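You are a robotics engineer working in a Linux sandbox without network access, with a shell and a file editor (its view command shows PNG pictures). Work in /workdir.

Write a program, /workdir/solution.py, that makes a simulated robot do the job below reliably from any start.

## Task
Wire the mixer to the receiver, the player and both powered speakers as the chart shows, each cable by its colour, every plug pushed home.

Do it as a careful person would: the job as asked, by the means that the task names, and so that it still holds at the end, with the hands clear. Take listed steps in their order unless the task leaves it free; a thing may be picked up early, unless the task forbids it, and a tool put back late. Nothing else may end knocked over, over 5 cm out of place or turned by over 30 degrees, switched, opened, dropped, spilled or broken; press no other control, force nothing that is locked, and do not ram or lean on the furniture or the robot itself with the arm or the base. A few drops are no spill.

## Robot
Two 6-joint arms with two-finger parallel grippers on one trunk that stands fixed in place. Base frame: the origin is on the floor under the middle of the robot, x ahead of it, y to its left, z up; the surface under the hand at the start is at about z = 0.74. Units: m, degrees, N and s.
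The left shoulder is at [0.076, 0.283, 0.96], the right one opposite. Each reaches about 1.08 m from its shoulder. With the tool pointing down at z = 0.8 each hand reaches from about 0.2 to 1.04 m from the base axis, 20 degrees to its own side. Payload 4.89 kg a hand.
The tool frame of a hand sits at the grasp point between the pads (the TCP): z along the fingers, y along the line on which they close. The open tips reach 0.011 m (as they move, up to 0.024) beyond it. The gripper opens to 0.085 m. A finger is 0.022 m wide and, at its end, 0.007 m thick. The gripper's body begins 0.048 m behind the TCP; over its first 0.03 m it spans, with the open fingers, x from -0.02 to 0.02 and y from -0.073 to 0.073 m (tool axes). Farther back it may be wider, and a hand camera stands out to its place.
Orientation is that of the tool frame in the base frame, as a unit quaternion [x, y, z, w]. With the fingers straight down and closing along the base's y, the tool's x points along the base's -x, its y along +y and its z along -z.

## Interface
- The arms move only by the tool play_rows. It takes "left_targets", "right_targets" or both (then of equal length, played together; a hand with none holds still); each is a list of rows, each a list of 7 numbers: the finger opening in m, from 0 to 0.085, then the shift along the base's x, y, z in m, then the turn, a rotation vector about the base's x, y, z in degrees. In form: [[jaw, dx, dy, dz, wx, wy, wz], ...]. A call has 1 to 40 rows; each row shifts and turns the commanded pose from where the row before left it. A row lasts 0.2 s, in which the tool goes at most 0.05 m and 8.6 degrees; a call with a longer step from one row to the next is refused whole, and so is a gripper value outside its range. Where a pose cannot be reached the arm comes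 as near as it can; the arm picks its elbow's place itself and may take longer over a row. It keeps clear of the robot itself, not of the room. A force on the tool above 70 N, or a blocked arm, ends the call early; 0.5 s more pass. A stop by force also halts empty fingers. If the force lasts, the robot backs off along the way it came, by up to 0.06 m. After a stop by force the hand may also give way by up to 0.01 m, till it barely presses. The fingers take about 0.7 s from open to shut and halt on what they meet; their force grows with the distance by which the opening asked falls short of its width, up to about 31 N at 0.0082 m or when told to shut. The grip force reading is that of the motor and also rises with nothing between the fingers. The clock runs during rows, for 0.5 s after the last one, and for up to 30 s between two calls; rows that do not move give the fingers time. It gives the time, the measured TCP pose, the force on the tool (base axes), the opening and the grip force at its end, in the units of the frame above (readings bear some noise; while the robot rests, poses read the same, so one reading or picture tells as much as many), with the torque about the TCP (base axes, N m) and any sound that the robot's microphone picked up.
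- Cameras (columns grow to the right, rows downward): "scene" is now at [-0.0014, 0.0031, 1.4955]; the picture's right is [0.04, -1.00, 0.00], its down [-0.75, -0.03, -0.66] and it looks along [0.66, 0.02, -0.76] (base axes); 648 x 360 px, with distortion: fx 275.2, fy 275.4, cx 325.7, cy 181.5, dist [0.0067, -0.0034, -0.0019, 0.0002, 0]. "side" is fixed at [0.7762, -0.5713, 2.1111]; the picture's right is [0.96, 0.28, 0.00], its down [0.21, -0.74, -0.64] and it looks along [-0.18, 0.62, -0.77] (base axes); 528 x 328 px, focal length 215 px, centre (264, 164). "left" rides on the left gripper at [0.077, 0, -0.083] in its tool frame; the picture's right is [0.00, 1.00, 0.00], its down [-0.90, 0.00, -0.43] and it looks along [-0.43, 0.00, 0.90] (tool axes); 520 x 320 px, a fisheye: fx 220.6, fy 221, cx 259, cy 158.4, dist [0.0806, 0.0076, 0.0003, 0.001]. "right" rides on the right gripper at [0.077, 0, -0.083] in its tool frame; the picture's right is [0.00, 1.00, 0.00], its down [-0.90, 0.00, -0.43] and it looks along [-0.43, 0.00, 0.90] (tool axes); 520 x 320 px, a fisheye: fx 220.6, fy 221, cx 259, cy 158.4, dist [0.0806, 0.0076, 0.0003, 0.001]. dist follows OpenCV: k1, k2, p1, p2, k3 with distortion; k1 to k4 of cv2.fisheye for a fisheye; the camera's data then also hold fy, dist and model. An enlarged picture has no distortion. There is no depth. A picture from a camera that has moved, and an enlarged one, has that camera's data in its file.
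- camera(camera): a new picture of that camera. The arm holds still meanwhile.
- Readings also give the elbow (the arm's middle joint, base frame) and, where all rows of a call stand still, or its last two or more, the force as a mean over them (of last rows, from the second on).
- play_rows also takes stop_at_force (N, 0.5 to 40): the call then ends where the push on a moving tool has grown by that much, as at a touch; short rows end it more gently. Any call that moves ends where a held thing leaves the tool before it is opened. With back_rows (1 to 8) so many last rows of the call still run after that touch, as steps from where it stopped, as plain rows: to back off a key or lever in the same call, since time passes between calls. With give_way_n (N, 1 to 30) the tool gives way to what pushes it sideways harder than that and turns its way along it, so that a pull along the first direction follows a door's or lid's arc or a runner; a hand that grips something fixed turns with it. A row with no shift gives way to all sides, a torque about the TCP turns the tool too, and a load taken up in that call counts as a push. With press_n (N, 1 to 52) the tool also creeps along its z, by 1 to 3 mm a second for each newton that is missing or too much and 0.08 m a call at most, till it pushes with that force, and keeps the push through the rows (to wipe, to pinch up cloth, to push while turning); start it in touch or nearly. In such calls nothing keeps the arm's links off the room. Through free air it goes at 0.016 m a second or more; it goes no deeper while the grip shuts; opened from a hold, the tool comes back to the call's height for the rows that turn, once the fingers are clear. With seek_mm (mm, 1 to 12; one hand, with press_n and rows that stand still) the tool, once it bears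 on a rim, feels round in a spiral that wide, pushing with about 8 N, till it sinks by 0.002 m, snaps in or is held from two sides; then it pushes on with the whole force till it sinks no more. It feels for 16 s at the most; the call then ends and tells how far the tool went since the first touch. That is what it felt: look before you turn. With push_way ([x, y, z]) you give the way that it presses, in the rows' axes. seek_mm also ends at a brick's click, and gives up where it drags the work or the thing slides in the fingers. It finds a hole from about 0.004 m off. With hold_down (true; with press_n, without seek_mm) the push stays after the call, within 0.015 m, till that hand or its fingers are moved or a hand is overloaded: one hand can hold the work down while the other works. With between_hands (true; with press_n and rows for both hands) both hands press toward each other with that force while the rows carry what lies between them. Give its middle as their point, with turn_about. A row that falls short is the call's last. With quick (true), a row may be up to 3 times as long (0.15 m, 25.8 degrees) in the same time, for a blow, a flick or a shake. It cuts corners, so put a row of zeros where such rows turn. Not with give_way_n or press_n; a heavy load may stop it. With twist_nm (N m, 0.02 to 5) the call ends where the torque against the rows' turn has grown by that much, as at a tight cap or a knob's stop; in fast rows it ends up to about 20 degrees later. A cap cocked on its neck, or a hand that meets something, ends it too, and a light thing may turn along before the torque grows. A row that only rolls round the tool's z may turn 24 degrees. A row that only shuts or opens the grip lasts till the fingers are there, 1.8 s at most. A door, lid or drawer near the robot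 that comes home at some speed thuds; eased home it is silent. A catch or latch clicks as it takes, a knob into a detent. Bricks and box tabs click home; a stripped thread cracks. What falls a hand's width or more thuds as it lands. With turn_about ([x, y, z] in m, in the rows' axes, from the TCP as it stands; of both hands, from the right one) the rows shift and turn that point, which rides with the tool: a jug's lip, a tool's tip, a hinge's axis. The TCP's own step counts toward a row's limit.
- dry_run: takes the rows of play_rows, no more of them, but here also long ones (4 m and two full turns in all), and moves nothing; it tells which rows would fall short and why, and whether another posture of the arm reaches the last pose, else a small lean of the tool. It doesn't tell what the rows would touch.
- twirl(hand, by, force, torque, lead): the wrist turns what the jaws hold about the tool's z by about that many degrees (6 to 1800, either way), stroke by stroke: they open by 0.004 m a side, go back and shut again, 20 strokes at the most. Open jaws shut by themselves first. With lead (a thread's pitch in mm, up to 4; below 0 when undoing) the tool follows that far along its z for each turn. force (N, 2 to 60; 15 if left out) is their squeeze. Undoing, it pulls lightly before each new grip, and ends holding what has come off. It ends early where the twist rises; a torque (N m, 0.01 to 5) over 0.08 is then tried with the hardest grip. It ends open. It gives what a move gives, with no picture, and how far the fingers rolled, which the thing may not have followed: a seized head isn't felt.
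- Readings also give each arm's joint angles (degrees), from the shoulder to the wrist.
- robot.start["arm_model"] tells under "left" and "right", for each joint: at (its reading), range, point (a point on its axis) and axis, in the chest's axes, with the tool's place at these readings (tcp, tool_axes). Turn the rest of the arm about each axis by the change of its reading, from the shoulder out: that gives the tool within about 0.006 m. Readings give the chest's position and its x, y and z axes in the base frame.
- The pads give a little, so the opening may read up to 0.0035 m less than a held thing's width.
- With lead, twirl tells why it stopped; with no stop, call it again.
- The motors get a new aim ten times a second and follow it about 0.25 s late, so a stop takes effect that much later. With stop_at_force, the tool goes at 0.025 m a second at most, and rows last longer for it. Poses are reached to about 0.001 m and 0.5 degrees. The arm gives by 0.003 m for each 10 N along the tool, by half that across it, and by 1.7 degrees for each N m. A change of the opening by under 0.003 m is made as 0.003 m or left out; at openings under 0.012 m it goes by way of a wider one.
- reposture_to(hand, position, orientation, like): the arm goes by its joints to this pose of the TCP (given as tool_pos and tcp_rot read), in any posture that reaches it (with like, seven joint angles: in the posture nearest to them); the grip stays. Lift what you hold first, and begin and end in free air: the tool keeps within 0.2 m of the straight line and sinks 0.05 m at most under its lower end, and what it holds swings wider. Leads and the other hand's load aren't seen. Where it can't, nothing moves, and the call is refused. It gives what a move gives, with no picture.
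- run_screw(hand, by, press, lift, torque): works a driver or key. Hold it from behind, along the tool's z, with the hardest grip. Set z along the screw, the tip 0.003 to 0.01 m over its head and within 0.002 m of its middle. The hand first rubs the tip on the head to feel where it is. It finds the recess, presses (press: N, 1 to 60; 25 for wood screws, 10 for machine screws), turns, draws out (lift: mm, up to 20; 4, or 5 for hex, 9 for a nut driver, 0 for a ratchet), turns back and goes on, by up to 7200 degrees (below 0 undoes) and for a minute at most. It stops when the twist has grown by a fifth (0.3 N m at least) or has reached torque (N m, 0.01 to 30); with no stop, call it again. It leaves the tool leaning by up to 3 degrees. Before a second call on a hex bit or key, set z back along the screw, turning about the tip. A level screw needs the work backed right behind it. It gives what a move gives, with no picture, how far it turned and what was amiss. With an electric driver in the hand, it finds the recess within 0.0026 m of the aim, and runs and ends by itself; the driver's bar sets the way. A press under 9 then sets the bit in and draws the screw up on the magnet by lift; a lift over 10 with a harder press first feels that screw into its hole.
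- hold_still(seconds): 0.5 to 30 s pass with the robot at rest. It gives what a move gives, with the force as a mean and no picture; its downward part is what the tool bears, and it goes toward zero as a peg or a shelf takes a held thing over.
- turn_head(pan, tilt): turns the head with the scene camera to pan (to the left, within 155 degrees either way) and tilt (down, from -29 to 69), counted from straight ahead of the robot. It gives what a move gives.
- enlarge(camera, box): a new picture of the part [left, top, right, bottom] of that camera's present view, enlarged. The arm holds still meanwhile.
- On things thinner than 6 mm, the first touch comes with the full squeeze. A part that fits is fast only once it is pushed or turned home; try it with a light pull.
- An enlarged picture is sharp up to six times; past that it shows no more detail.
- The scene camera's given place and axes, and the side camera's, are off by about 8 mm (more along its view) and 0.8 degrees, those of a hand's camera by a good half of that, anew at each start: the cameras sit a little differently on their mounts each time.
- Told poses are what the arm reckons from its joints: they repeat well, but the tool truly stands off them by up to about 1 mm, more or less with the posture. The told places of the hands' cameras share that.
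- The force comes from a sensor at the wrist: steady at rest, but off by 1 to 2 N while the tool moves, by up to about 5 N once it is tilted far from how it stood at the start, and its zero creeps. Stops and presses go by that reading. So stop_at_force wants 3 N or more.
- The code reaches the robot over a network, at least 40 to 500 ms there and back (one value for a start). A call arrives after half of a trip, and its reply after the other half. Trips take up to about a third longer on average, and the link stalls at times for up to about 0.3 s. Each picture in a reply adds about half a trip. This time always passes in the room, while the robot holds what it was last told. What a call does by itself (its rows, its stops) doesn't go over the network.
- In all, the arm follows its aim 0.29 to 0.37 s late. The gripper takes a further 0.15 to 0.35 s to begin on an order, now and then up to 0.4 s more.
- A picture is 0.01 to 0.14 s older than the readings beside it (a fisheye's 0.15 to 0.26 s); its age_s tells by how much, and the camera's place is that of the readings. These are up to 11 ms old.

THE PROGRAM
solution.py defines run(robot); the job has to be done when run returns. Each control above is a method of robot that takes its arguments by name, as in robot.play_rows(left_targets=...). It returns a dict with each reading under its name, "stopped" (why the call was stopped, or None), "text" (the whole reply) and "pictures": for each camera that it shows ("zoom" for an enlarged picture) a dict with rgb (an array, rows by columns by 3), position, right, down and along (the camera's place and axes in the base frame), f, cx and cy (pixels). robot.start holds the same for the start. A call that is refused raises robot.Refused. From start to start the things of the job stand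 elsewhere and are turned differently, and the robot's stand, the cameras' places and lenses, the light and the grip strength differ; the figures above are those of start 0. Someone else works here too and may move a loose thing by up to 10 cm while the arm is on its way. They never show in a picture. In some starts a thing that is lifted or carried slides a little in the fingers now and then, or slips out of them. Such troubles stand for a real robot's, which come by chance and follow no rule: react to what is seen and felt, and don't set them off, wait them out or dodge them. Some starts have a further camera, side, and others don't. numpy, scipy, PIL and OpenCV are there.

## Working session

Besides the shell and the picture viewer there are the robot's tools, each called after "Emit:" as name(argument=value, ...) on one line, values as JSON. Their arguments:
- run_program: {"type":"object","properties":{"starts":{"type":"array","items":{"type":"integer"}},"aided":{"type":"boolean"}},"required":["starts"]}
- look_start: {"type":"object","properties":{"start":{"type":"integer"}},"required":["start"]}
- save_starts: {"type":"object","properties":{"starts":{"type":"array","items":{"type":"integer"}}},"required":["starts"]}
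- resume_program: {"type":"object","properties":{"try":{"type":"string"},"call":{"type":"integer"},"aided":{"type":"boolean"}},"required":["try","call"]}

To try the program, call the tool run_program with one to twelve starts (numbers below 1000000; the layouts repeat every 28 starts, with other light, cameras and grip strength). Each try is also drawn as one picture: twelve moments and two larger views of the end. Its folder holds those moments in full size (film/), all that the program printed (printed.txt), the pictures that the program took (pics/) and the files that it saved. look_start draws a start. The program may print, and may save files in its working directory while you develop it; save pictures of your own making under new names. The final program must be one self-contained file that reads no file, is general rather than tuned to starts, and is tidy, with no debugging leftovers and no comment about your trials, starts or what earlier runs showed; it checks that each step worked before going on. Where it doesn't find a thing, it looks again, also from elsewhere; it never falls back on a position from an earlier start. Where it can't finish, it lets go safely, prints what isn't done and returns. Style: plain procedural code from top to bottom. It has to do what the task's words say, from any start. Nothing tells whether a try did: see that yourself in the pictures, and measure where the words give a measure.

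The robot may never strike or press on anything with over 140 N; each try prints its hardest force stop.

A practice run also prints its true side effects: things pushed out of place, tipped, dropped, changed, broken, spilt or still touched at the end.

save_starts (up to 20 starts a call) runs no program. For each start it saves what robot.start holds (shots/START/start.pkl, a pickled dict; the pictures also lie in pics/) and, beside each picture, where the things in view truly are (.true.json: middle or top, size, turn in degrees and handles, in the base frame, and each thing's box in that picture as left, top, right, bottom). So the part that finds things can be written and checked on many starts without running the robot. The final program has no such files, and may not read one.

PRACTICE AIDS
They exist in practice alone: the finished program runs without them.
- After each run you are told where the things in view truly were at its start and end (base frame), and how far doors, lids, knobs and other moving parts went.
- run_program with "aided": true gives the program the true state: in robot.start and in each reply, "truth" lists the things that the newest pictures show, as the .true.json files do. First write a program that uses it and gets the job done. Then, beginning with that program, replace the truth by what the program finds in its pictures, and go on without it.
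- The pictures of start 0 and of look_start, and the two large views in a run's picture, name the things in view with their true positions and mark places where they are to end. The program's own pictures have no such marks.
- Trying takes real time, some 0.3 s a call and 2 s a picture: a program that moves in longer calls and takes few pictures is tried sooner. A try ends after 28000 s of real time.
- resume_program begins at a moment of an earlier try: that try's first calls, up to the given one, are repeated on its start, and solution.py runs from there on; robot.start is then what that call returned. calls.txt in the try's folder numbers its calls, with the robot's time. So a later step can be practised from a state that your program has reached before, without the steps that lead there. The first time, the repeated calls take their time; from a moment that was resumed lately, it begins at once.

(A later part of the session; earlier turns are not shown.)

```bash
cd /workdir && ls -la . src runs && cat src/a_base.py && cat rec.py && cat x_collect.py
```

```text
.:
total 72
drwxr-xr-x  8 agent agent  4096 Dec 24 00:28 .
drwxr-xr-x 22 root  root   4096 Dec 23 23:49 ..
-rw-r--r--  1 agent agent  1502 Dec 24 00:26 dev.py
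-rw-r--r--  1 agent agent  2450 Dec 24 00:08 lib0.py
-rw-r--r--  1 agent agent   796 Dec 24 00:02 mont.py
drwxr-xr-x  2 agent agent  4096 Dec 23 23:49 pics
-rw-r--r--  1 agent agent  1174 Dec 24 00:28 rec.py
drwxr-xr-x 11 agent agent  4096 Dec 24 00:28 runs
drwxr-xr-x 30 agent agent  4096 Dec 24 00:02 shots
-rw-r--r--  1 agent agent 12491 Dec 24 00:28 solution.py
drwxr-xr-x  2 agent agent  4096 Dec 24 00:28 src
drwxr-xr-x  3 agent agent  4096 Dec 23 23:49 start0
-rw-r--r--  1 agent agent  1084 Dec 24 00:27 t_ik.py
drwxr-xr-x  2 agent agent  4096 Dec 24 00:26 v
-rw-r--r--  1 agent agent  3849 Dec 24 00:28 x_collect.py

runs:
total 44
drwxr-xr-x 11 agent agent 4096 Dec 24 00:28 .
drwxr-xr-x  8 agent agent 4096 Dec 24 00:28 ..
drwxr-xr-x  4 agent agent 4096 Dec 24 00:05 003_start0
drwxr-xr-x  4 agent agent 4096 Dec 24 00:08 004_start0
drwxr-xr-x  4 agent agent 4096 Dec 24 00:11 005_start0
drwxr-xr-x  4 agent agent 4096 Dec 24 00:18 006_start0
drwxr-xr-x  4 agent agent 4096 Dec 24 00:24 007_start0
drwxr-xr-x  4 agent agent 4096 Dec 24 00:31 008_start0
drwxr-xr-x  4 agent agent 4096 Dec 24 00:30 008_start19
drwxr-xr-x  4 agent agent 4096 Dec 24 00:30 008_start24
drwxr-xr-x  4 agent agent 4096 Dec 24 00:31 008_start8

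src:
total 16
drwxr-xr-x 2 agent agent 4096 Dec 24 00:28 .
drwxr-xr-x 8 agent agent 4096 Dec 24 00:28 ..
-rw-r--r-- 1 agent agent 7468 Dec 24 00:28 a_base.py
"""Wires the mixer to the receiver, the player and both speakers."""
import itertools

import cv2
import numpy as np
from scipy import ndimage
from scipy.optimize import least_squares
from scipy.spatial import cKDTree
from scipy.spatial.transform import Rotation

HANDS = ("left", "right")
SIDE = {"left": 1.0, "right": -1.0}
OTHER = {"left": "right", "right": "left"}
AHEAD, LEFT, UP = np.eye(3)
TABLE_Z = 0.74


# ---------------------------------------------------------------- geometry

def unit(v):
    v = np.asarray(v, float)
    return v / np.maximum(np.linalg.norm(v, axis=-1, keepdims=True), 1e-12)


def across(v, axis):
    """The direction of what is left of v at right angles to axis."""
    v = np.asarray(v, float)
    return unit(v - np.sum(v * axis, -1, keepdims=True) * axis)


def turn(axis, degrees):
    return Rotation.from_rotvec(unit(axis) * np.radians(degrees)).as_matrix()


def angle_between(a, b):
    return np.degrees(np.arccos(np.clip(np.sum(unit(a) * unit(b), -1), -1, 1)))


def make_pose(place, axes=np.eye(3)):
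    pose = np.eye(4)
    pose[:3, :3] = axes
    pose[:3, 3] = place
    return pose


def shifted(pose, by):
    pose = np.array(pose)
    pose[..., :3, 3] += by
    return pose


def carry(pose, points):
    """Points of a pose's own frame in the outer frame; takes a stack of poses too."""
    points = np.asarray(points, float)
    if pose.ndim == 2 or points.ndim == 1:
        return points @ np.swapaxes(pose[..., :3, :3], -1, -2) + pose[..., :3, 3]
    return points @ np.swapaxes(pose[:, :3, :3], 1, 2) + pose[:, None, :3, 3]


def step_between(a, b):
    """Shift (m) and rotation vector (degrees) that lead from pose a to pose b."""
    rotation = Rotation.from_matrix(b[:3, :3] @ a[:3, :3].T)
    return b[:3, 3] - a[:3, 3], np.degrees(rotation.as_rotvec())


def nudged(pose, change):
    """The pose shifted by change[:3] and turned about its origin by change[3:] (radians)."""
    return make_pose(pose[:3, 3] + change[:3], Rotation.from_rotvec(change[3:]).as_matrix() @ pose[:3, :3])


def side_axes(axis):
    """Two directions at right angles to axis, the first as near to up as can be."""
    first = across(np.where(np.abs(axis[..., 2:]) > 0.98, -AHEAD, UP), axis)
    return first, np.cross(axis, first)


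# ---------------------------------------------------------------- the arms

JOINTS = [0, 1, 3, 4, 5, 6]
CAMERA_MOUNT = make_pose([0.077, 0, -0.083], turn(LEFT, -25.4) @ turn(UP, 90))


def read_arm(start, hand):
    """Link lengths and joint ranges from the arm model."""
    model = start["arm_model"][hand]
    point, axis = np.array(model["point"]), np.array(model["axis"])
    tool_z = np.array(model["tool_axes"])[2]
    return {"base": point[0] + start["chest position"],
            "upper": np.linalg.norm(point[3] - point[0]),
            "fore": np.linalg.norm(point[4] - point[3]),
            "shoulder_offset": (point[1] - point[0]) @ axis[1],
            "offset": (point[5] - point[0]) @ axis[1],
            "wrist": abs((point[6] - point[5]) @ axis[5]),
            "tool": (model["tcp"] - point[5]) @ tool_z,
            "sense": -SIDE[hand],
            "range": np.array(model["range"])[JOINTS]}


def solve_arm(arm, poses):
    """Joint angles, degrees left to the nearest joint limit and link balls for a stack of tool poses."""
    x, z = poses[:, :3, 0], poses[:, :3, 2]
    head = poses[:, :3, 3] - arm["tool"] * z
    out = head - arm["base"]
    radius = np.maximum(np.hypot(out[:, 0], out[:, 1]), 0.15)
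    heading = np.arctan2(out[:, 1], out[:, 0]) - np.arcsin(arm["offset"] / radius)
    u = np.stack([np.cos(heading), np.sin(heading), 0 * heading], 1)
    n = np.cross(UP, u)
    swing = np.arcsin(np.clip(-arm["sense"] * np.sum(z * n, 1), -1, 1))
    pitch = np.arctan2(-np.sum(z * u, 1), -z[:, 2])
    link = np.cos(pitch)[:, None] * u - np.sin(pitch)[:, None] * UP
    middle = head - arm["wrist"] * link
    wrist = middle - arm["offset"] * n
    far, high = np.sum((wrist - arm["base"]) * u, 1), wrist[:, 2] - arm["base"][2]
    a, b = arm["upper"], arm["fore"]
    bend = np.arccos(np.clip((far ** 2 + high ** 2 - a * a - b * b) / (2 * a * b), -1, 1))
    lift = np.arctan2(far, high) - np.arctan2(b * np.sin(bend), a + b * np.cos(bend))
    roll = np.arctan2(arm["sense"] * np.sum(np.cross(-link, x) * z, 1), np.sum(-link * x, 1))
    angles = np.degrees(np.stack([arm["sense"] * heading, lift, bend, lift + bend - pitch,
                                  swing + np.pi / 2, roll], 1))
    low = np.maximum(arm["range"][:, 0], [-180, -180, 16, -180, 14, -180])
    spare = np.minimum(angles - low, arm["range"][:, 1] - angles).min(1)
    elbow = arm["base"] + a * (np.sin(lift)[:, None] * u + np.cos(lift)[:, None] * UP)
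    beside = arm["shoulder_offset"] * n
    balls = []
    for start, end, count, size in ((head, middle - 0.02 * link, 4, 0.044),
                                    (middle, wrist - 0.2 * arm["offset"] * n, 5, 0.044),
                                    (wrist, elbow, 8, 0.05),
                                    (elbow, elbow + 1.1 * beside, 3, 0.07),
                                    (elbow + beside, arm["base"] + beside, 6, 0.065)):
        for share in np.linspace(0, 1, count)[1:]:
            balls.append(np.c_[start + share * (end - start), np.full(len(poses), size)])
    return angles, spare, np.stack(balls, 1)


def tool_axes(arm, angles):
    """The tool's orientation at these joint angles."""
    heading, lift, bend, wrist, swing, roll = angles
    return (turn(UP, arm["sense"] * heading) @ turn(LEFT, lift + bend - wrist)
            @ turn(AHEAD, arm["sense"] * (90 - swing)) @ turn(LEFT, 180) @ turn(UP, arm["sense"] * roll))


def tip_reach(jaw):
    """How far the finger tips stand beyond the TCP at this opening."""
    return np.sqrt(0.057 ** 2 - (jaw / 2 - 0.00625) ** 2) - 0.033


def finger_balls(jaw):
    """Balls (x, y, z, radius) of the tool frame that fill the two fingers."""
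    tip, half = tip_reach(jaw), jaw / 2
    quarter = [(0.0105, half + 0.0005, tip - 0.0005, 0.0005), (0.0105, half + 0.0065, tip - 0.0005, 0.0005),
               (0.004, half + 0.0035, tip - 0.0035, 0.0035)]
    quarter += [(0.0045, half + 0.0068, tip - back, 0.0068) for back in (0.012, 0.022, 0.032)]
    return np.concatenate([np.array(quarter) * [sx, sy, 1, 1] for sx in (1, -1) for sy in (1, -1)])


def hand_balls(jaw):
    """Balls of the tool frame that fill the finger links, the gripper's body and its camera."""
    tip, half = tip_reach(jaw), jaw / 2
    quarter = [(0.007, half + 0.008, tip - 0.045, 0.01), (0.006, half + 0.024, tip - 0.049, 0.009),
               (0.007, half / 2 + 0.04, tip - 0.07, 0.01), (0.007, 0.058, tip - 0.091, 0.01),
               (0.009, half / 2 + 0.011, tip - 0.067, 0.012), (0.0, 0.024, -0.08, 0.022)]
    halves = [(0.08, 0.006, -0.093, 0.01), (0.088, 0.006, -0.103, 0.01), (0.078, 0.004, -0.107, 0.014),
              (0.054, 0.0, -0.115, 0.01), (-0.045, 0.01, -0.094, 0.012), (-0.043, 0.008, -0.112, 0.015)]
    balls = [np.array(quarter) * [sx, sy, 1, 1] for sx in (1, -1) for sy in (1, -1)]
    balls += [np.array(halves) * [1, sy, 1, 1] for sy in (1, -1)]
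    balls.append([(0, 0, z, 0.042) for z in (-0.125, -0.16, -0.195, -0.23, -0.26)])
    return np.unique(np.concatenate(balls), axis=0)


def place_balls(poses, balls):
    sizes = np.broadcast_to(balls[:, 3:], (len(poses), len(balls), 1))
    return np.concatenate([carry(poses, balls[:, :3]), sizes], -1)

# ---- development harness
import pickle, time, traceback
np.set_printoptions(precision=4, suppress=True, linewidth=200)
class Rec:
    def __init__(s, robot):
        s.robot=robot; s.start=robot.start; s.Refused=robot.Refused; s.log=[('start',{},s.pack(robot.start))]; s.real={}; s.t0=time.time()
    def pack(s,r):
        q={k:v for k,v in r.items() if k!='pictures'}
        q['pictures']={c:{k:(cv2.imencode('.png',v)[1] if k=='rgb' else v) for k,v in p.items()} for c,p in r.get('pictures',{}).items()}
        return q
    def note(s,*a): s.log.append(('note',a,None))
    def __getattr__(s,name):
        f=getattr(s.robot,name)
        def g(**kw):
            t=time.time(); r=f(**kw); e=s.real.setdefault(name,[0,0.]); e[0]+=1; e[1]+=time.time()-t
            s.log.append((name,kw,s.pack(r))); return r
        return g
    def save(s):
        pickle.dump(s.log,open('log.pkl','wb')); print('REAL',{k:(n,round(t)) for k,(n,t) in s.real.items()},round(time.time()-s.t0),'cpu',round(time.process_time()))
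_run=run
def run(robot):
    R=Rec(robot)
    try: _run(R)
    except Exception: traceback.print_exc(); print(traceback.format_exc())
    finally: R.save()
def go(w,goals,rest=1):
    rows={}
    n=1
    for h,T in goals.items():
        d,r=step_between(w['aim'][h],T); n=max(n,int(np.ceil(max(np.linalg.norm(d)/0.045,np.linalg.norm(r)/8.3))))
    for h,T in goals.items():
        d,r=step_between(w['aim'][h],T)
        rows[h+'_targets']=[[w['jaw'],*map(float,d/n),*map(float,r/n)]]*n+[[w['jaw'],0,0,0,0,0,0]]*rest
        w['aim'][h]=T
    r=w['robot'].play_rows(**rows); w['r']=r
    for h,T in goals.items():
        M=make_pose(r[h+'_tool_pos'],Rotation.from_quat(r[h+'_tcp_rot']).as_matrix())
        print('go',h,r['stopped'],step_between(T,M),r['time_s'])
        if r['stopped'] or np.linalg.norm(step_between(T,M)[0])>0.004: w['aim'][h]=M
def viewpose(target,dist,yaw,pitch,lean=0):
    R=turn(UP,yaw)@turn(AHEAD,lean)@turn(LEFT,180-pitch)
    C=make_pose([0,0,0],R)@CAMERA_MOUNT
    return make_pose(target-dist*C[:3,2]-C[:3,3],R)
def zoom(w,h,X,rad,tag):
    C=w['aim'][h]@CAMERA_MOUNT; x=carry(np.linalg.inv(C),X)
    r=np.hypot(x[0],x[1])+1e-9;t=np.arctan2(r,x[2]);s=t*(1+0.0806*t*t+0.0076*t**4)/r
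    u,v=259+220.6*x[0]*s,158.4+221*x[1]*s
    a=np.maximum(220.6*np.arctan(np.array(rad)/np.linalg.norm(x))*np.ones(2),20)
    box=[int(max(0,u-a[0])),int(max(0,v-a[1])),int(min(520,u+a[0])),int(min(320,v+a[1]))]
    if box[2]-box[0]<20 or box[3]-box[1]<20: return
    w['robot'].note(tag,h)
    r=w['robot'].enlarge(camera=h,box=box); p=r['pictures']['zoom']
    M=make_pose(w['r'][h+'_tool_pos'],Rotation.from_quat(w['r'][h+'_tcp_rot']).as_matrix())
    print('  zoom',tag,box,p['rgb'].shape,p['f'],step_between(CAMERA_MOUNT,np.linalg.inv(M)@make_pose(p['position'],np.stack([p['right'],p['down'],p['along']],1))))
def run(robot):
    s=robot.start
    w={'robot':robot,'jaw':0.085,'aim':{h:make_pose(s[h+'_tool_pos'],Rotation.from_quat(s[h+'_tcp_rot']).as_matrix()) for h in HANDS}}
    ref={'demo mixer right output':(0,-.1),'demo mixer left output':(0,-.06),'demo mixer channel one socket':(0,.1),'left demo speaker input':(.209,.325),'left demo speaker link output':(.209,.265),'right demo speaker input':(.209,-.325)}
    O=[np.array([*(np.array(t['centre'][:2])-ref[t['name']]),0.74]) for t in s['truth'] if t['name'] in ref][0]
    robot.note('origin',O)
    plugs={}
    def full(h,tag):
        robot.note(tag,h); r=robot.camera(camera=h)
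        for t in r['truth']:
            if 'plug' in t['name']: plugs[(t['name'],tuple(t['centre']))]=np.array(t['centre'])
    def pairs(h):
        for col in (('yellow','green','purple') if h=='left' else ('white','orange')):
            P=[c for (n,_),c in plugs.items() if n.startswith(col)]
            if P: zoom(w,h,np.mean(P,0),0.065,'pair '+col)
    M=O+[-0.035,0,0.046]
    for h in HANDS:
        o=OTHER[h]; sg=SIDE[h]; so=SIDE[o]
        cal=[viewpose(M,0.26,-60*sg,-10),viewpose(M,0.22,0,15),viewpose(M,0.24,60*sg,-15)]
        sur=[viewpose(O+[0.06,0.28*so,0],0.36,-30*so,-5),viewpose(O+[0.06,0.2*so,0],0.36,-75*so,10),viewpose(O+[0.12,0.36*so,0.03],0.36,0,25)]
        for k in range(3):
            if k==0: go(w,{o:sur[k]},0)
            go(w,{h:cal[k],o:sur[k]})
            if k==0: w['r']=robot.hold_still(seconds=0.5)
            zoom(w,h,M,(0.135,0.09) if k==1 else (0.13,0.12),'cal')
            full(o,'survey'); pairs(o)
            if k==0: zoom(w,o,O+[0.05,0.25*so,0],(0.22,0.2),'wide')
            if k==1: full(h,'survey'); zoom(w,h,O+[0.148,-0.025,0.085],(0.11,0.06),'rack')
            if k==2: zoom(w,o,O+[0.2,0.325*so-0.03,0.14],0.1,'speaker'); full(h,'survey'); pairs(h)
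        go(w,{h:viewpose(O+[0.148,-0.025,0.085],0.24,-10*sg,35)})
        zoom(w,h,O+[0.148,-0.025,0.085],(0.11,0.06),'rack'); zoom(w,h,O+[0.2,0.325*sg-0.03,0.14],0.1,'speaker'); full(h,'front')
        if h=='right':
            go(w,{h:viewpose(O+[0.4,-0.025,0.25],0.45,10,50)}); zoom(w,h,O+[0.4,-0.025,0.25],(0.35,0.25),'chart')
```

```bash
cd /workdir && cat dev.py mont.py && ls runs/008_start0 runs/008_start0/pics && cat shots/0/pics/*left*.true.json | head -150
```

```text
import numpy as np, cv2, json, pickle, glob
np.set_printoptions(precision=4, suppress=True, linewidth=200)
def loadpic(f):
    d=json.load(open(f.replace('.png','.json')))
    d={k:(np.array(v) if isinstance(v,list) else v) for k,v in d.items()}
    d['rgb']=cv2.imread(f)[:,:,::-1].copy(); return d
def proj(p,X):
    C=np.stack([p['right'],p['down'],p['along']],1)
    x=(X-p['position'])@C
    if p.get('model')=='fisheye':
        r=np.hypot(x[...,0],x[...,1])+1e-9; t=np.arctan2(r,x[...,2]);k=p['dist']
        s=t*(1+k[0]*t**2+k[1]*t**4+k[2]*t**6+k[3]*t**8)/r
    else: s=1/x[...,2]
    return np.stack([p['cx']+p['f']*x[...,0]*s,p['cy']+p.get('fy',p['f'])*x[...,1]*s],-1)
def rect(p,o,a,b,ra,rb,res,grid=0.01):
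    A,B=np.meshgrid(np.arange(ra[0],ra[1],res),np.arange(rb[0],rb[1],res))
    X=np.array(o)+A[...,None]*np.array(a)+B[...,None]*np.array(b)
    uv=proj(p,X).astype(np.float32)
    im=cv2.remap(p['rgb'][:,:,::-1].copy(),uv[...,0],uv[...,1],cv2.INTER_LINEAR)
    im=(255*(im/255.)**0.7).astype(np.uint8)
    if grid:
        for v in np.arange(np.ceil(ra[0]/grid),ra[1]/grid):
            for w in np.arange(np.ceil(rb[0]/grid),rb[1]/grid):
                x=int(round((v*grid-ra[0])/res));y=int(round((w*grid-rb[0])/res))
                cv2.circle(im,(x,y),2 if v%5==0 and w%5==0 else 1,(0,255,0) if v%5==0 and w%5==0 else (0,0,255),-1)
                if v%5==0 and w%5==0: cv2.putText(im,'%d,%d'%(round(v*grid*1000),round(w*grid*1000)),(x+3,y-3),0,0.4,(0,255,255),1)
    return im
import sys, numpy as np, cv2
def mont(files, out, cols, scale=1.0, crop=None, label=True):
    ims=[]
    for f in files:
        im=cv2.imread(f)
        if crop: im=im[crop[1]:crop[3],crop[0]:crop[2]]
        if scale!=1: im=cv2.resize(im,None,fx=scale,fy=scale,interpolation=cv2.INTER_CUBIC if scale>1 else cv2.INTER_AREA)
        im=im.copy()
        if label: cv2.putText(im,f[-28:],(4,12),0,0.4,(0,255,255),1)
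        ims.append(im)
    H=max(i.shape[0] for i in ims);W=max(i.shape[1] for i in ims)
    rows=(len(ims)+cols-1)//cols
    M=np.zeros((rows*H,cols*W,3),np.uint8)
    for k,i in enumerate(ims): M[k//cols*H:k//cols*H+i.shape[0],k%cols*W:k%cols*W+i.shape[1]]=i
    cv2.imwrite(out,M)
if __name__=='__main__':
    mont(sys.argv[4:],sys.argv[1],int(sys.argv[2]),float(sys.argv[3]))
runs/008_start0:
calls.txt
film
film.png
log.pkl
pics
printed.txt
solution.py

runs/008_start0/pics:
000_left.json
000_left.png
000_right.json
000_right.png
000_scene.json
000_scene.png
000_side.json
000_side.png
005_zoom.json
005_zoom.png
006_right.json
006_right.png
007_zoom.json
007_zoom.png
008_zoom.json
008_zoom.png
009_zoom.json
009_zoom.png
012_zoom.json
012_zoom.png
013_right.json
013_right.png
014_zoom.json
014_zoom.png
015_zoom.json
015_zoom.png
016_left.json
016_left.png
017_zoom.json
017_zoom.png
020_zoom.json
020_zoom.png
021_right.json
021_right.png
022_zoom.json
022_zoom.png
023_zoom.json
023_zoom.png
024_zoom.json
024_zoom.png
025_left.json
025_left.png
026_zoom.json
026_zoom.png
027_zoom.json
027_zoom.png
028_zoom.json
028_zoom.png
031_zoom.json
031_zoom.png
032_zoom.json
032_zoom.png
033_left.json
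033_left.png
038_zoom.json
038_zoom.png
039_left.json
039_left.png
040_zoom.json
040_zoom.png
041_zoom.json
041_zoom.png
042_zoom.json
042_zoom.png
043_zoom.json
043_zoom.png
046_zoom.json
046_zoom.png
047_left.json
047_left.png
048_zoom.json
048_zoom.png
049_zoom.json
049_zoom.png
050_zoom.json
050_zoom.png
051_right.json
051_right.png
052_zoom.json
052_zoom.png
055_zoom.json
055_zoom.png
056_left.json
056_left.png
057_zoom.json
057_zoom.png
058_zoom.json
058_zoom.png
059_zoom.json
059_zoom.png
060_zoom.json
060_zoom.png
061_right.json
061_right.png
062_zoom.json
062_zoom.png
063_zoom.json
063_zoom.png
066_zoom.json
066_zoom.png
067_zoom.json
067_zoom.png
068_right.json
068_right.png
070_zoom.json
070_zoom.png
{"time_s": 0.0, "things": [{"name": "white cable", "centre": [0.714, -0.254, 0.743], "corners": [[0.665, -0.124, 0.749], [0.723, -0.377, 0.743], [0.755, -0.37, 0.743], [0.706, -0.115, 0.749]], "top_z": 0.749, "box": [23, 128, 78, 162]}, {"name": "white female plug", "centre": [0.66, -0.1, 0.749], "size": [0.019, 0.019, 0.052], "yaw": -175.0, "tilt": 90, "foot_top_z": [0.74, 0.759], "box": [69, 121, 87, 132]}, {"name": "white male plug", "centre": [0.701, -0.092, 0.749], "size": [0.019, 0.019, 0.052], "yaw": 19.0, "tilt": 91, "foot_top_z": [0.739, 0.76], "box": [76, 136, 93, 146]}, {"name": "orange cable", "centre": [0.743, -0.336, 0.744], "corners": [[0.709, -0.23, 0.748], [0.721, -0.43, 0.744], [0.765, -0.43, 0.743], [0.746, -0.213, 0.749]], "top_z": 0.749, "box": [14, 145, 58, 168]}, {"name": "orange female plug", "centre": [0.7, -0.208, 0.749], "size": [0.019, 0.019, 0.052], "yaw": -169.0, "tilt": 92, "foot_top_z": [0.737, 0.761], "box": [49, 136, 62, 148]}, {"name": "orange male plug", "centre": [0.737, -0.191, 0.749], "size": [0.019, 0.019, 0.052], "yaw": 148.0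, "tilt": 91, "foot_top_z": [0.739, 0.759], "box": [57, 149, 70, 160]}, {"name": "yellow cable", "centre": [0.653, 0.36, 0.743], "corners": [[0.62, 0.261, 0.749], [0.661, 0.255, 0.749], [0.679, 0.446, 0.743], [0.646, 0.446, 0.743]], "top_z": 0.749, "box": [212, 99, 307, 130]}, {"name": "yellow female plug", "centre": [0.617, 0.237, 0.749], "size": [0.019, 0.019, 0.052], "yaw": 25.0, "tilt": 90, "foot_top_z": [0.74, 0.759], "box": [188, 93, 213, 104]}, {"name": "yellow male plug", "centre": [0.658, 0.231, 0.749], "size": [0.019, 0.019, 0.052], "yaw": 137.0, "tilt": 91, "foot_top_z": [0.74, 0.759], "box": [187, 113, 213, 124]}, {"name": "green cable", "centre": [0.76, 0.305, 0.743], "corners": [[0.74, 0.391, 0.743], [0.752, 0.219, 0.749], [0.788, 0.198, 0.747], [0.769, 0.393, 0.743]], "top_z": 0.749, "box": [194, 148, 279, 175]}, {"name": "green female plug", "centre": [0.74, 0.198, 0.749], "size": [0.019, 0.019, 0.052], "yaw": -9.0, "tilt": 91, "foot_top_z": [0.739, 0.759], "box": [178, 146, 201, 161]}, {"name": "green male plug", "centre": [0.777, 0.177, 0.749], "size": [0.019, 0.019, 0.052], "yaw": 9.0, "tilt": 94, "foot_top_z": [0.737, 0.761], "box": [173, 161, 194, 175]}, {"name": "purple cable", "centre": [0.559, 0.379, 0.743], "corners": [[0.523, 0.28, 0.747], [0.564, 0.274, 0.747], [0.587, 0.465, 0.743], [0.558, 0.469, 0.743]], "top_z": 0.747, "box": [218, 50, 318, 87]}, {"name": "purple jack plug", "centre": [0.518, 0.248, 0.747], "size": [0.014, 0.014, 0.07], "yaw": 9.0, "tilt": 90, "foot_top_z": [0.74, 0.754], "box": [185, 44, 222, 56]}, {"name": "purple jack plug", "centre": [0.559, 0.241, 0.747], "size": [0.014, 0.014, 0.07], "yaw": 156.0, "tilt": 90, "foot_top_z": [0.74, 0.754], "box": [184, 66, 219, 77]}, {"name": "demo mixer right output", "centre": [0.577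, -0.07, 0.78], "moves": "slides", "axis": [0.0, 0.0, 1.0], "now": -0.0, "shut_open": [0.0, 0.0], "box": [61, 89, 73, 103]}]}
```

```bash
cd /workdir && python3 mont.py v/m1.png 6 0.6 $(ls runs/008_start0/pics/*.png | sed -n 5,28p) && python3 mont.py v/m2.png 6 0.6 $(ls runs/008_start19/pics/*.png | sed -n 29,54p)
```

```text
(no output)
```

View /workdir/v/m1.png

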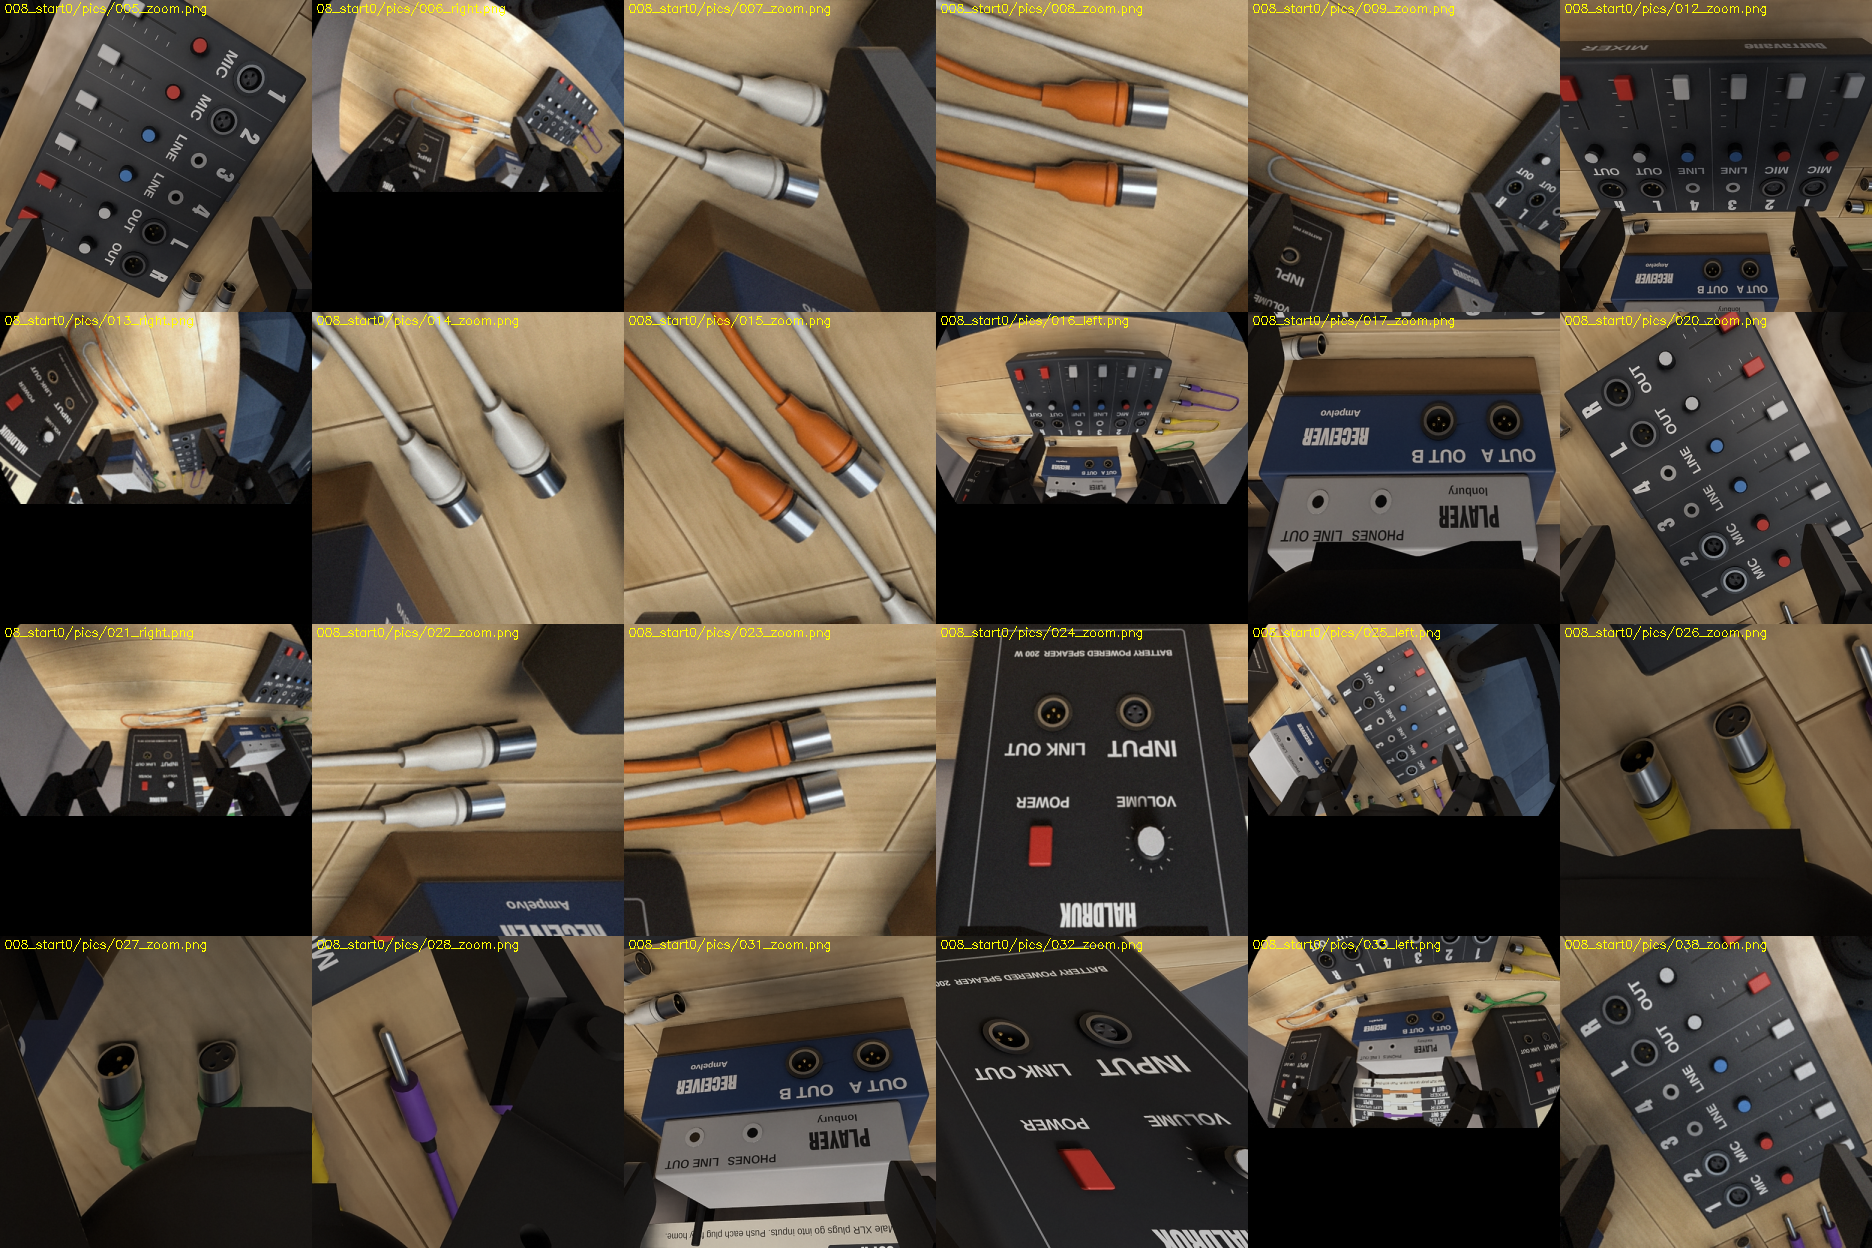

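View /workdir/v/m2.png

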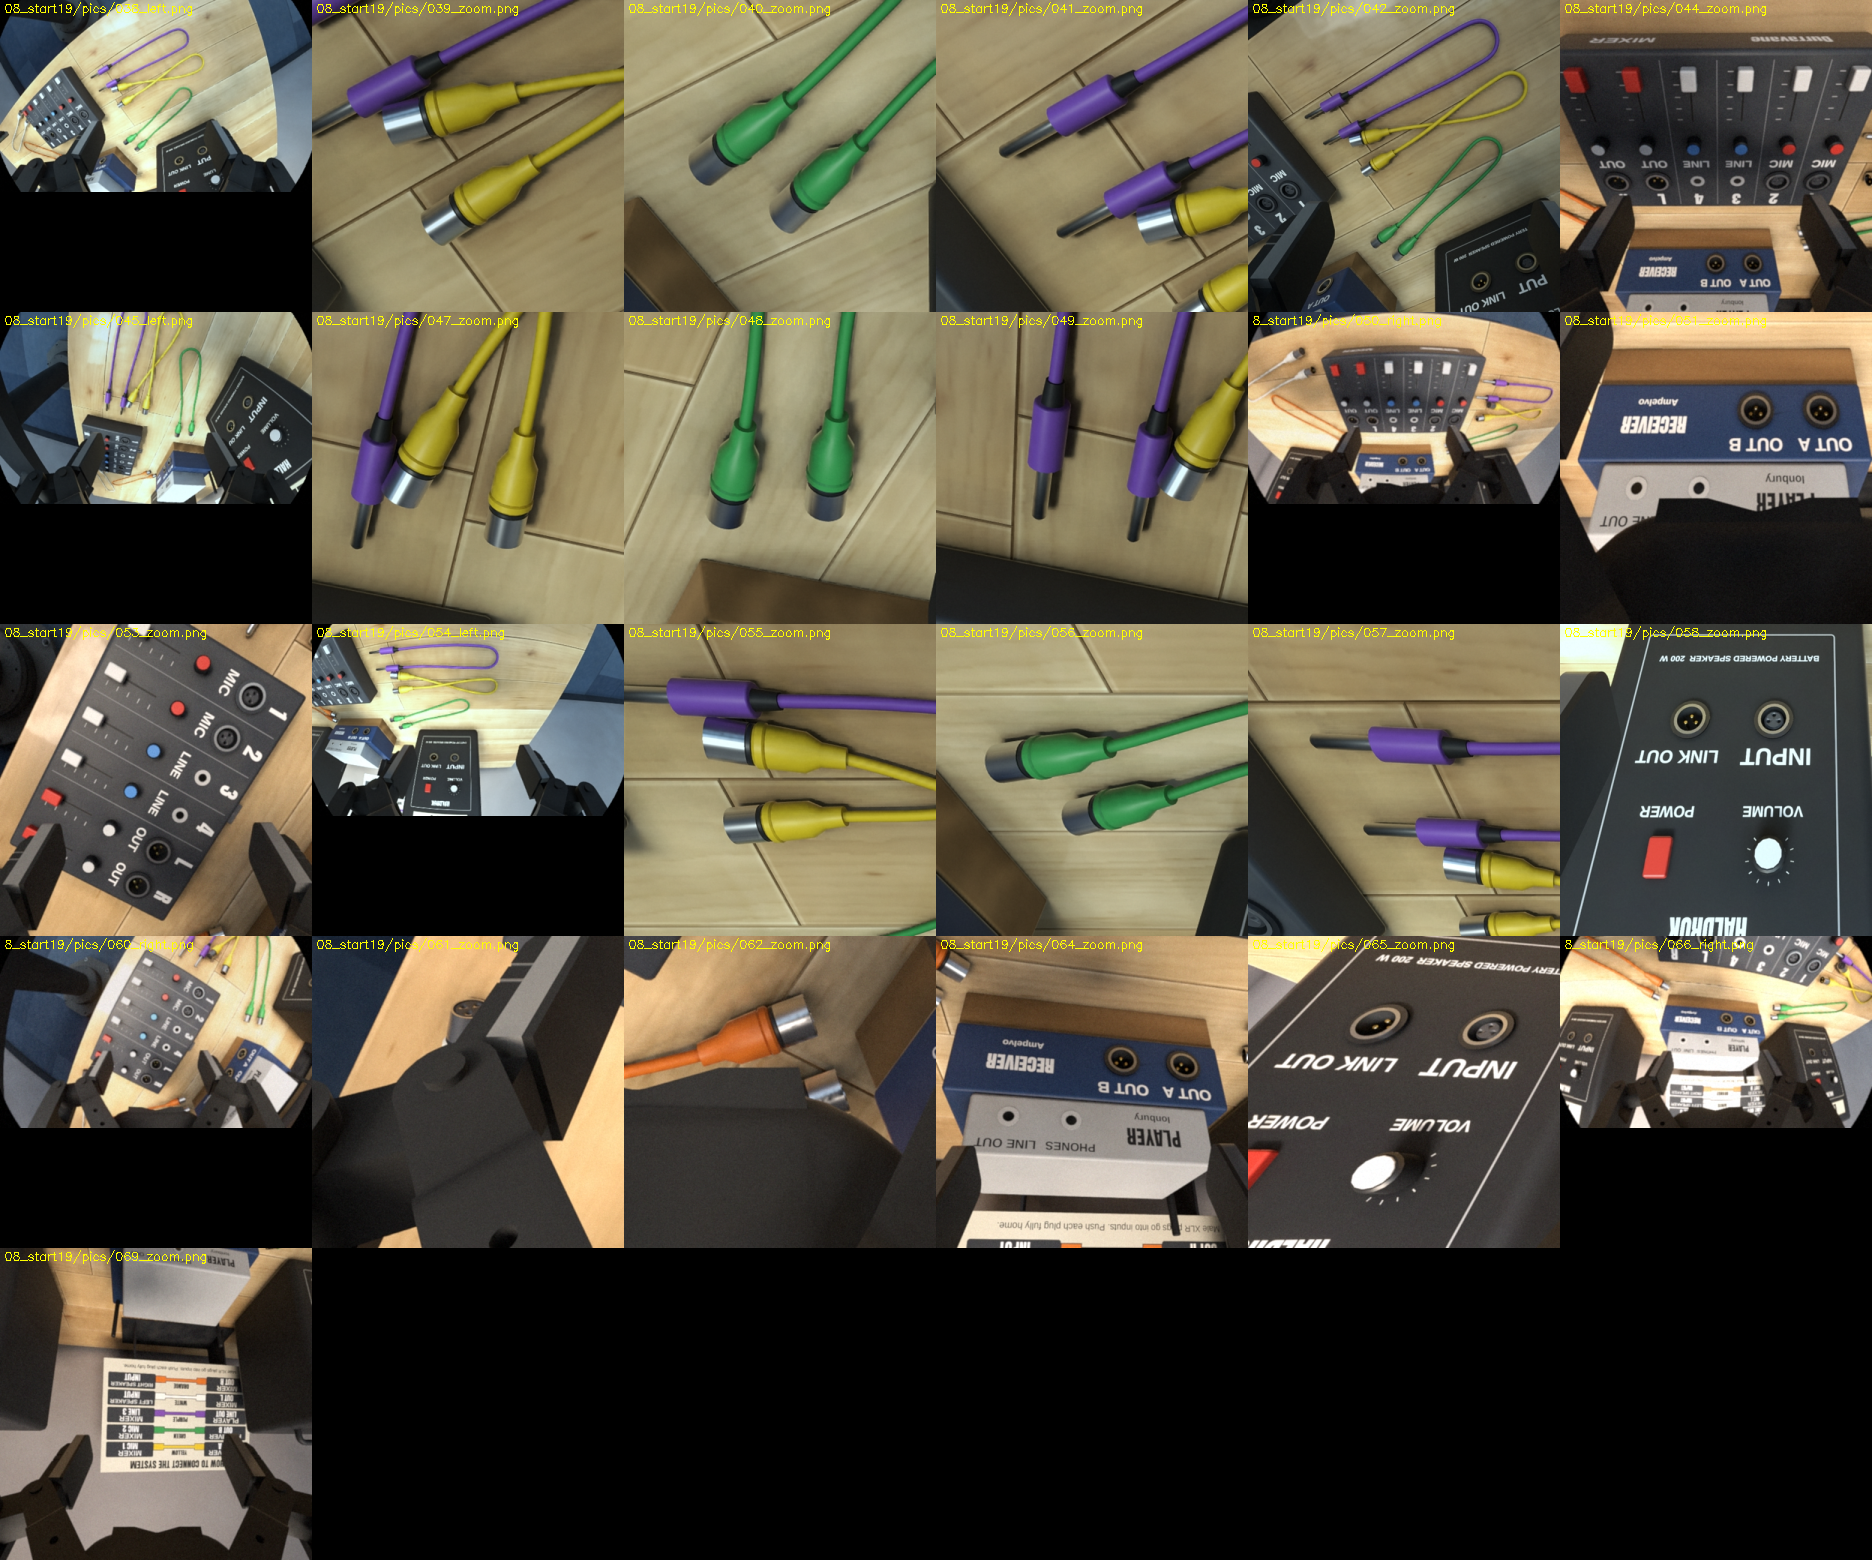

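```bash
cd /workdir && cat > t_rig.py <<'E'
import pickle,glob,json,numpy as np
np.set_printoptions(precision=4, suppress=True, linewidth=200)
for s in (0,8,19,24):
    L=pickle.load(open(f'runs/008_start{s}/log.pkl','rb'))
    T={}
    for n,kw,r in L:
        if r and 'truth' in r:
            for t in r['truth']:
                if 'plug' not in t['name'] and 'cable' not in t['name']: T[t['name']]=t
    O=np.array(T['demo mixer right output']['centre'])+[0,0.1,-0.78]
    print(s,O)
    for k,t in sorted(T.items()): print('   ',k,np.array(t['centre'])-O,{a:b for a,b in t.items() if a not in('name','centre','box','moves','now','shut_open')})
E
python3 t_rig.py; python3 mont.py v/m1.png 3 1 runs/008_start0/pics/070_zoom.png $(ls runs/008_start8/pics/*zoom.png | tail -1) $(ls runs/008_start24/pics/*zoom.png | tail -1)
```

```text
0 [0.577 0.03  0.   ]
    demo mixer channel two socket [0.   0.06 0.78] {'axis': [0.0, 0.0, 1.0]}
    demo mixer left output [ 0.   -0.06  0.78] {'axis': [0.0, 0.0, 1.0]}
    demo mixer right output [ 0.   -0.1   0.78] {'axis': [0.0, 0.0, 1.0]}
    left demo speaker input [0.209 0.325 0.845] {'axis': [-1.0, 0.0, 0.0]}
    right demo speaker input [ 0.209 -0.325  0.845] {'axis': [-1.0, 0.0, 0.0]}
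8 [ 0.527 -0.07   0.   ]
    demo mixer channel two socket [0.   0.06 0.78] {'axis': [0.0, 0.0, 1.0]}
    demo mixer left output [ 0.   -0.06  0.78] {'axis': [0.0, 0.0, 1.0]}
    demo mixer right output [ 0.   -0.1   0.78] {'axis': [0.0, 0.0, 1.0]}
    left demo speaker input [0.209 0.325 0.845] {'axis': [-1.0, 0.0, 0.0]}
    left demo speaker link output [0.209 0.265 0.845] {'axis': [-1.0, 0.0, 0.0]}
    receiver output b [ 0.154 -0.003  0.799] {'axis': [-1.0, 0.0, 0.0]}
    right demo speaker input [ 0.209 -0.325  0.845] {'axis': [-1.0, 0.0, 0.0]}
19 [0.627 0.08  0.   ]
    demo mixer channel two socket [0.   0.06 0.78] {'axis': [0.0, 0.0, 1.0]}
    demo mixer left output [ 0.   -0.06  0.78] {'axis': [0.0, 0.0, 1.0]}
    demo mixer right output [ 0.   -0.1   0.78] {'axis': [0.0, 0.0, 1.0]}
    left demo speaker input [0.209 0.325 0.845] {'axis': [-1.0, 0.0, 0.0]}
    left demo speaker link output [0.209 0.265 0.845] {'axis': [-1.0, 0.0, 0.0]}
    receiver output b [ 0.154 -0.003  0.799] {'axis': [-1.0, 0.0, 0.0]}
    right demo speaker input [ 0.209 -0.325  0.845] {'axis': [-1.0, 0.0, 0.0]}
24 [0.627 0.13  0.   ]
    demo mixer channel two socket [0.   0.06 0.78] {'axis': [0.0, 0.0, 1.0]}
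    demo mixer left output [ 0.   -0.06  0.78] {'axis': [0.0, 0.0, 1.0]}
    demo mixer right output [ 0.   -0.1   0.78] {'axis': [0.0, 0.0, 1.0]}
    left demo speaker input [0.209 0.325 0.845] {'axis': [-1.0, 0.0, 0.0]}
    left demo speaker link output [0.209 0.265 0.845] {'axis': [-1.0, 0.0, 0.0]}
    receiver output b [ 0.154 -0.003  0.799] {'axis': [-1.0, 0.0, 0.0]}
    right demo speaker input [ 0.209 -0.325  0.845] {'axis': [-1.0, 0.0, 0.0]}
    right demo speaker link output [ 0.209 -0.385  0.845] {'axis': [-1.0, 0.0, 0.0]}
```

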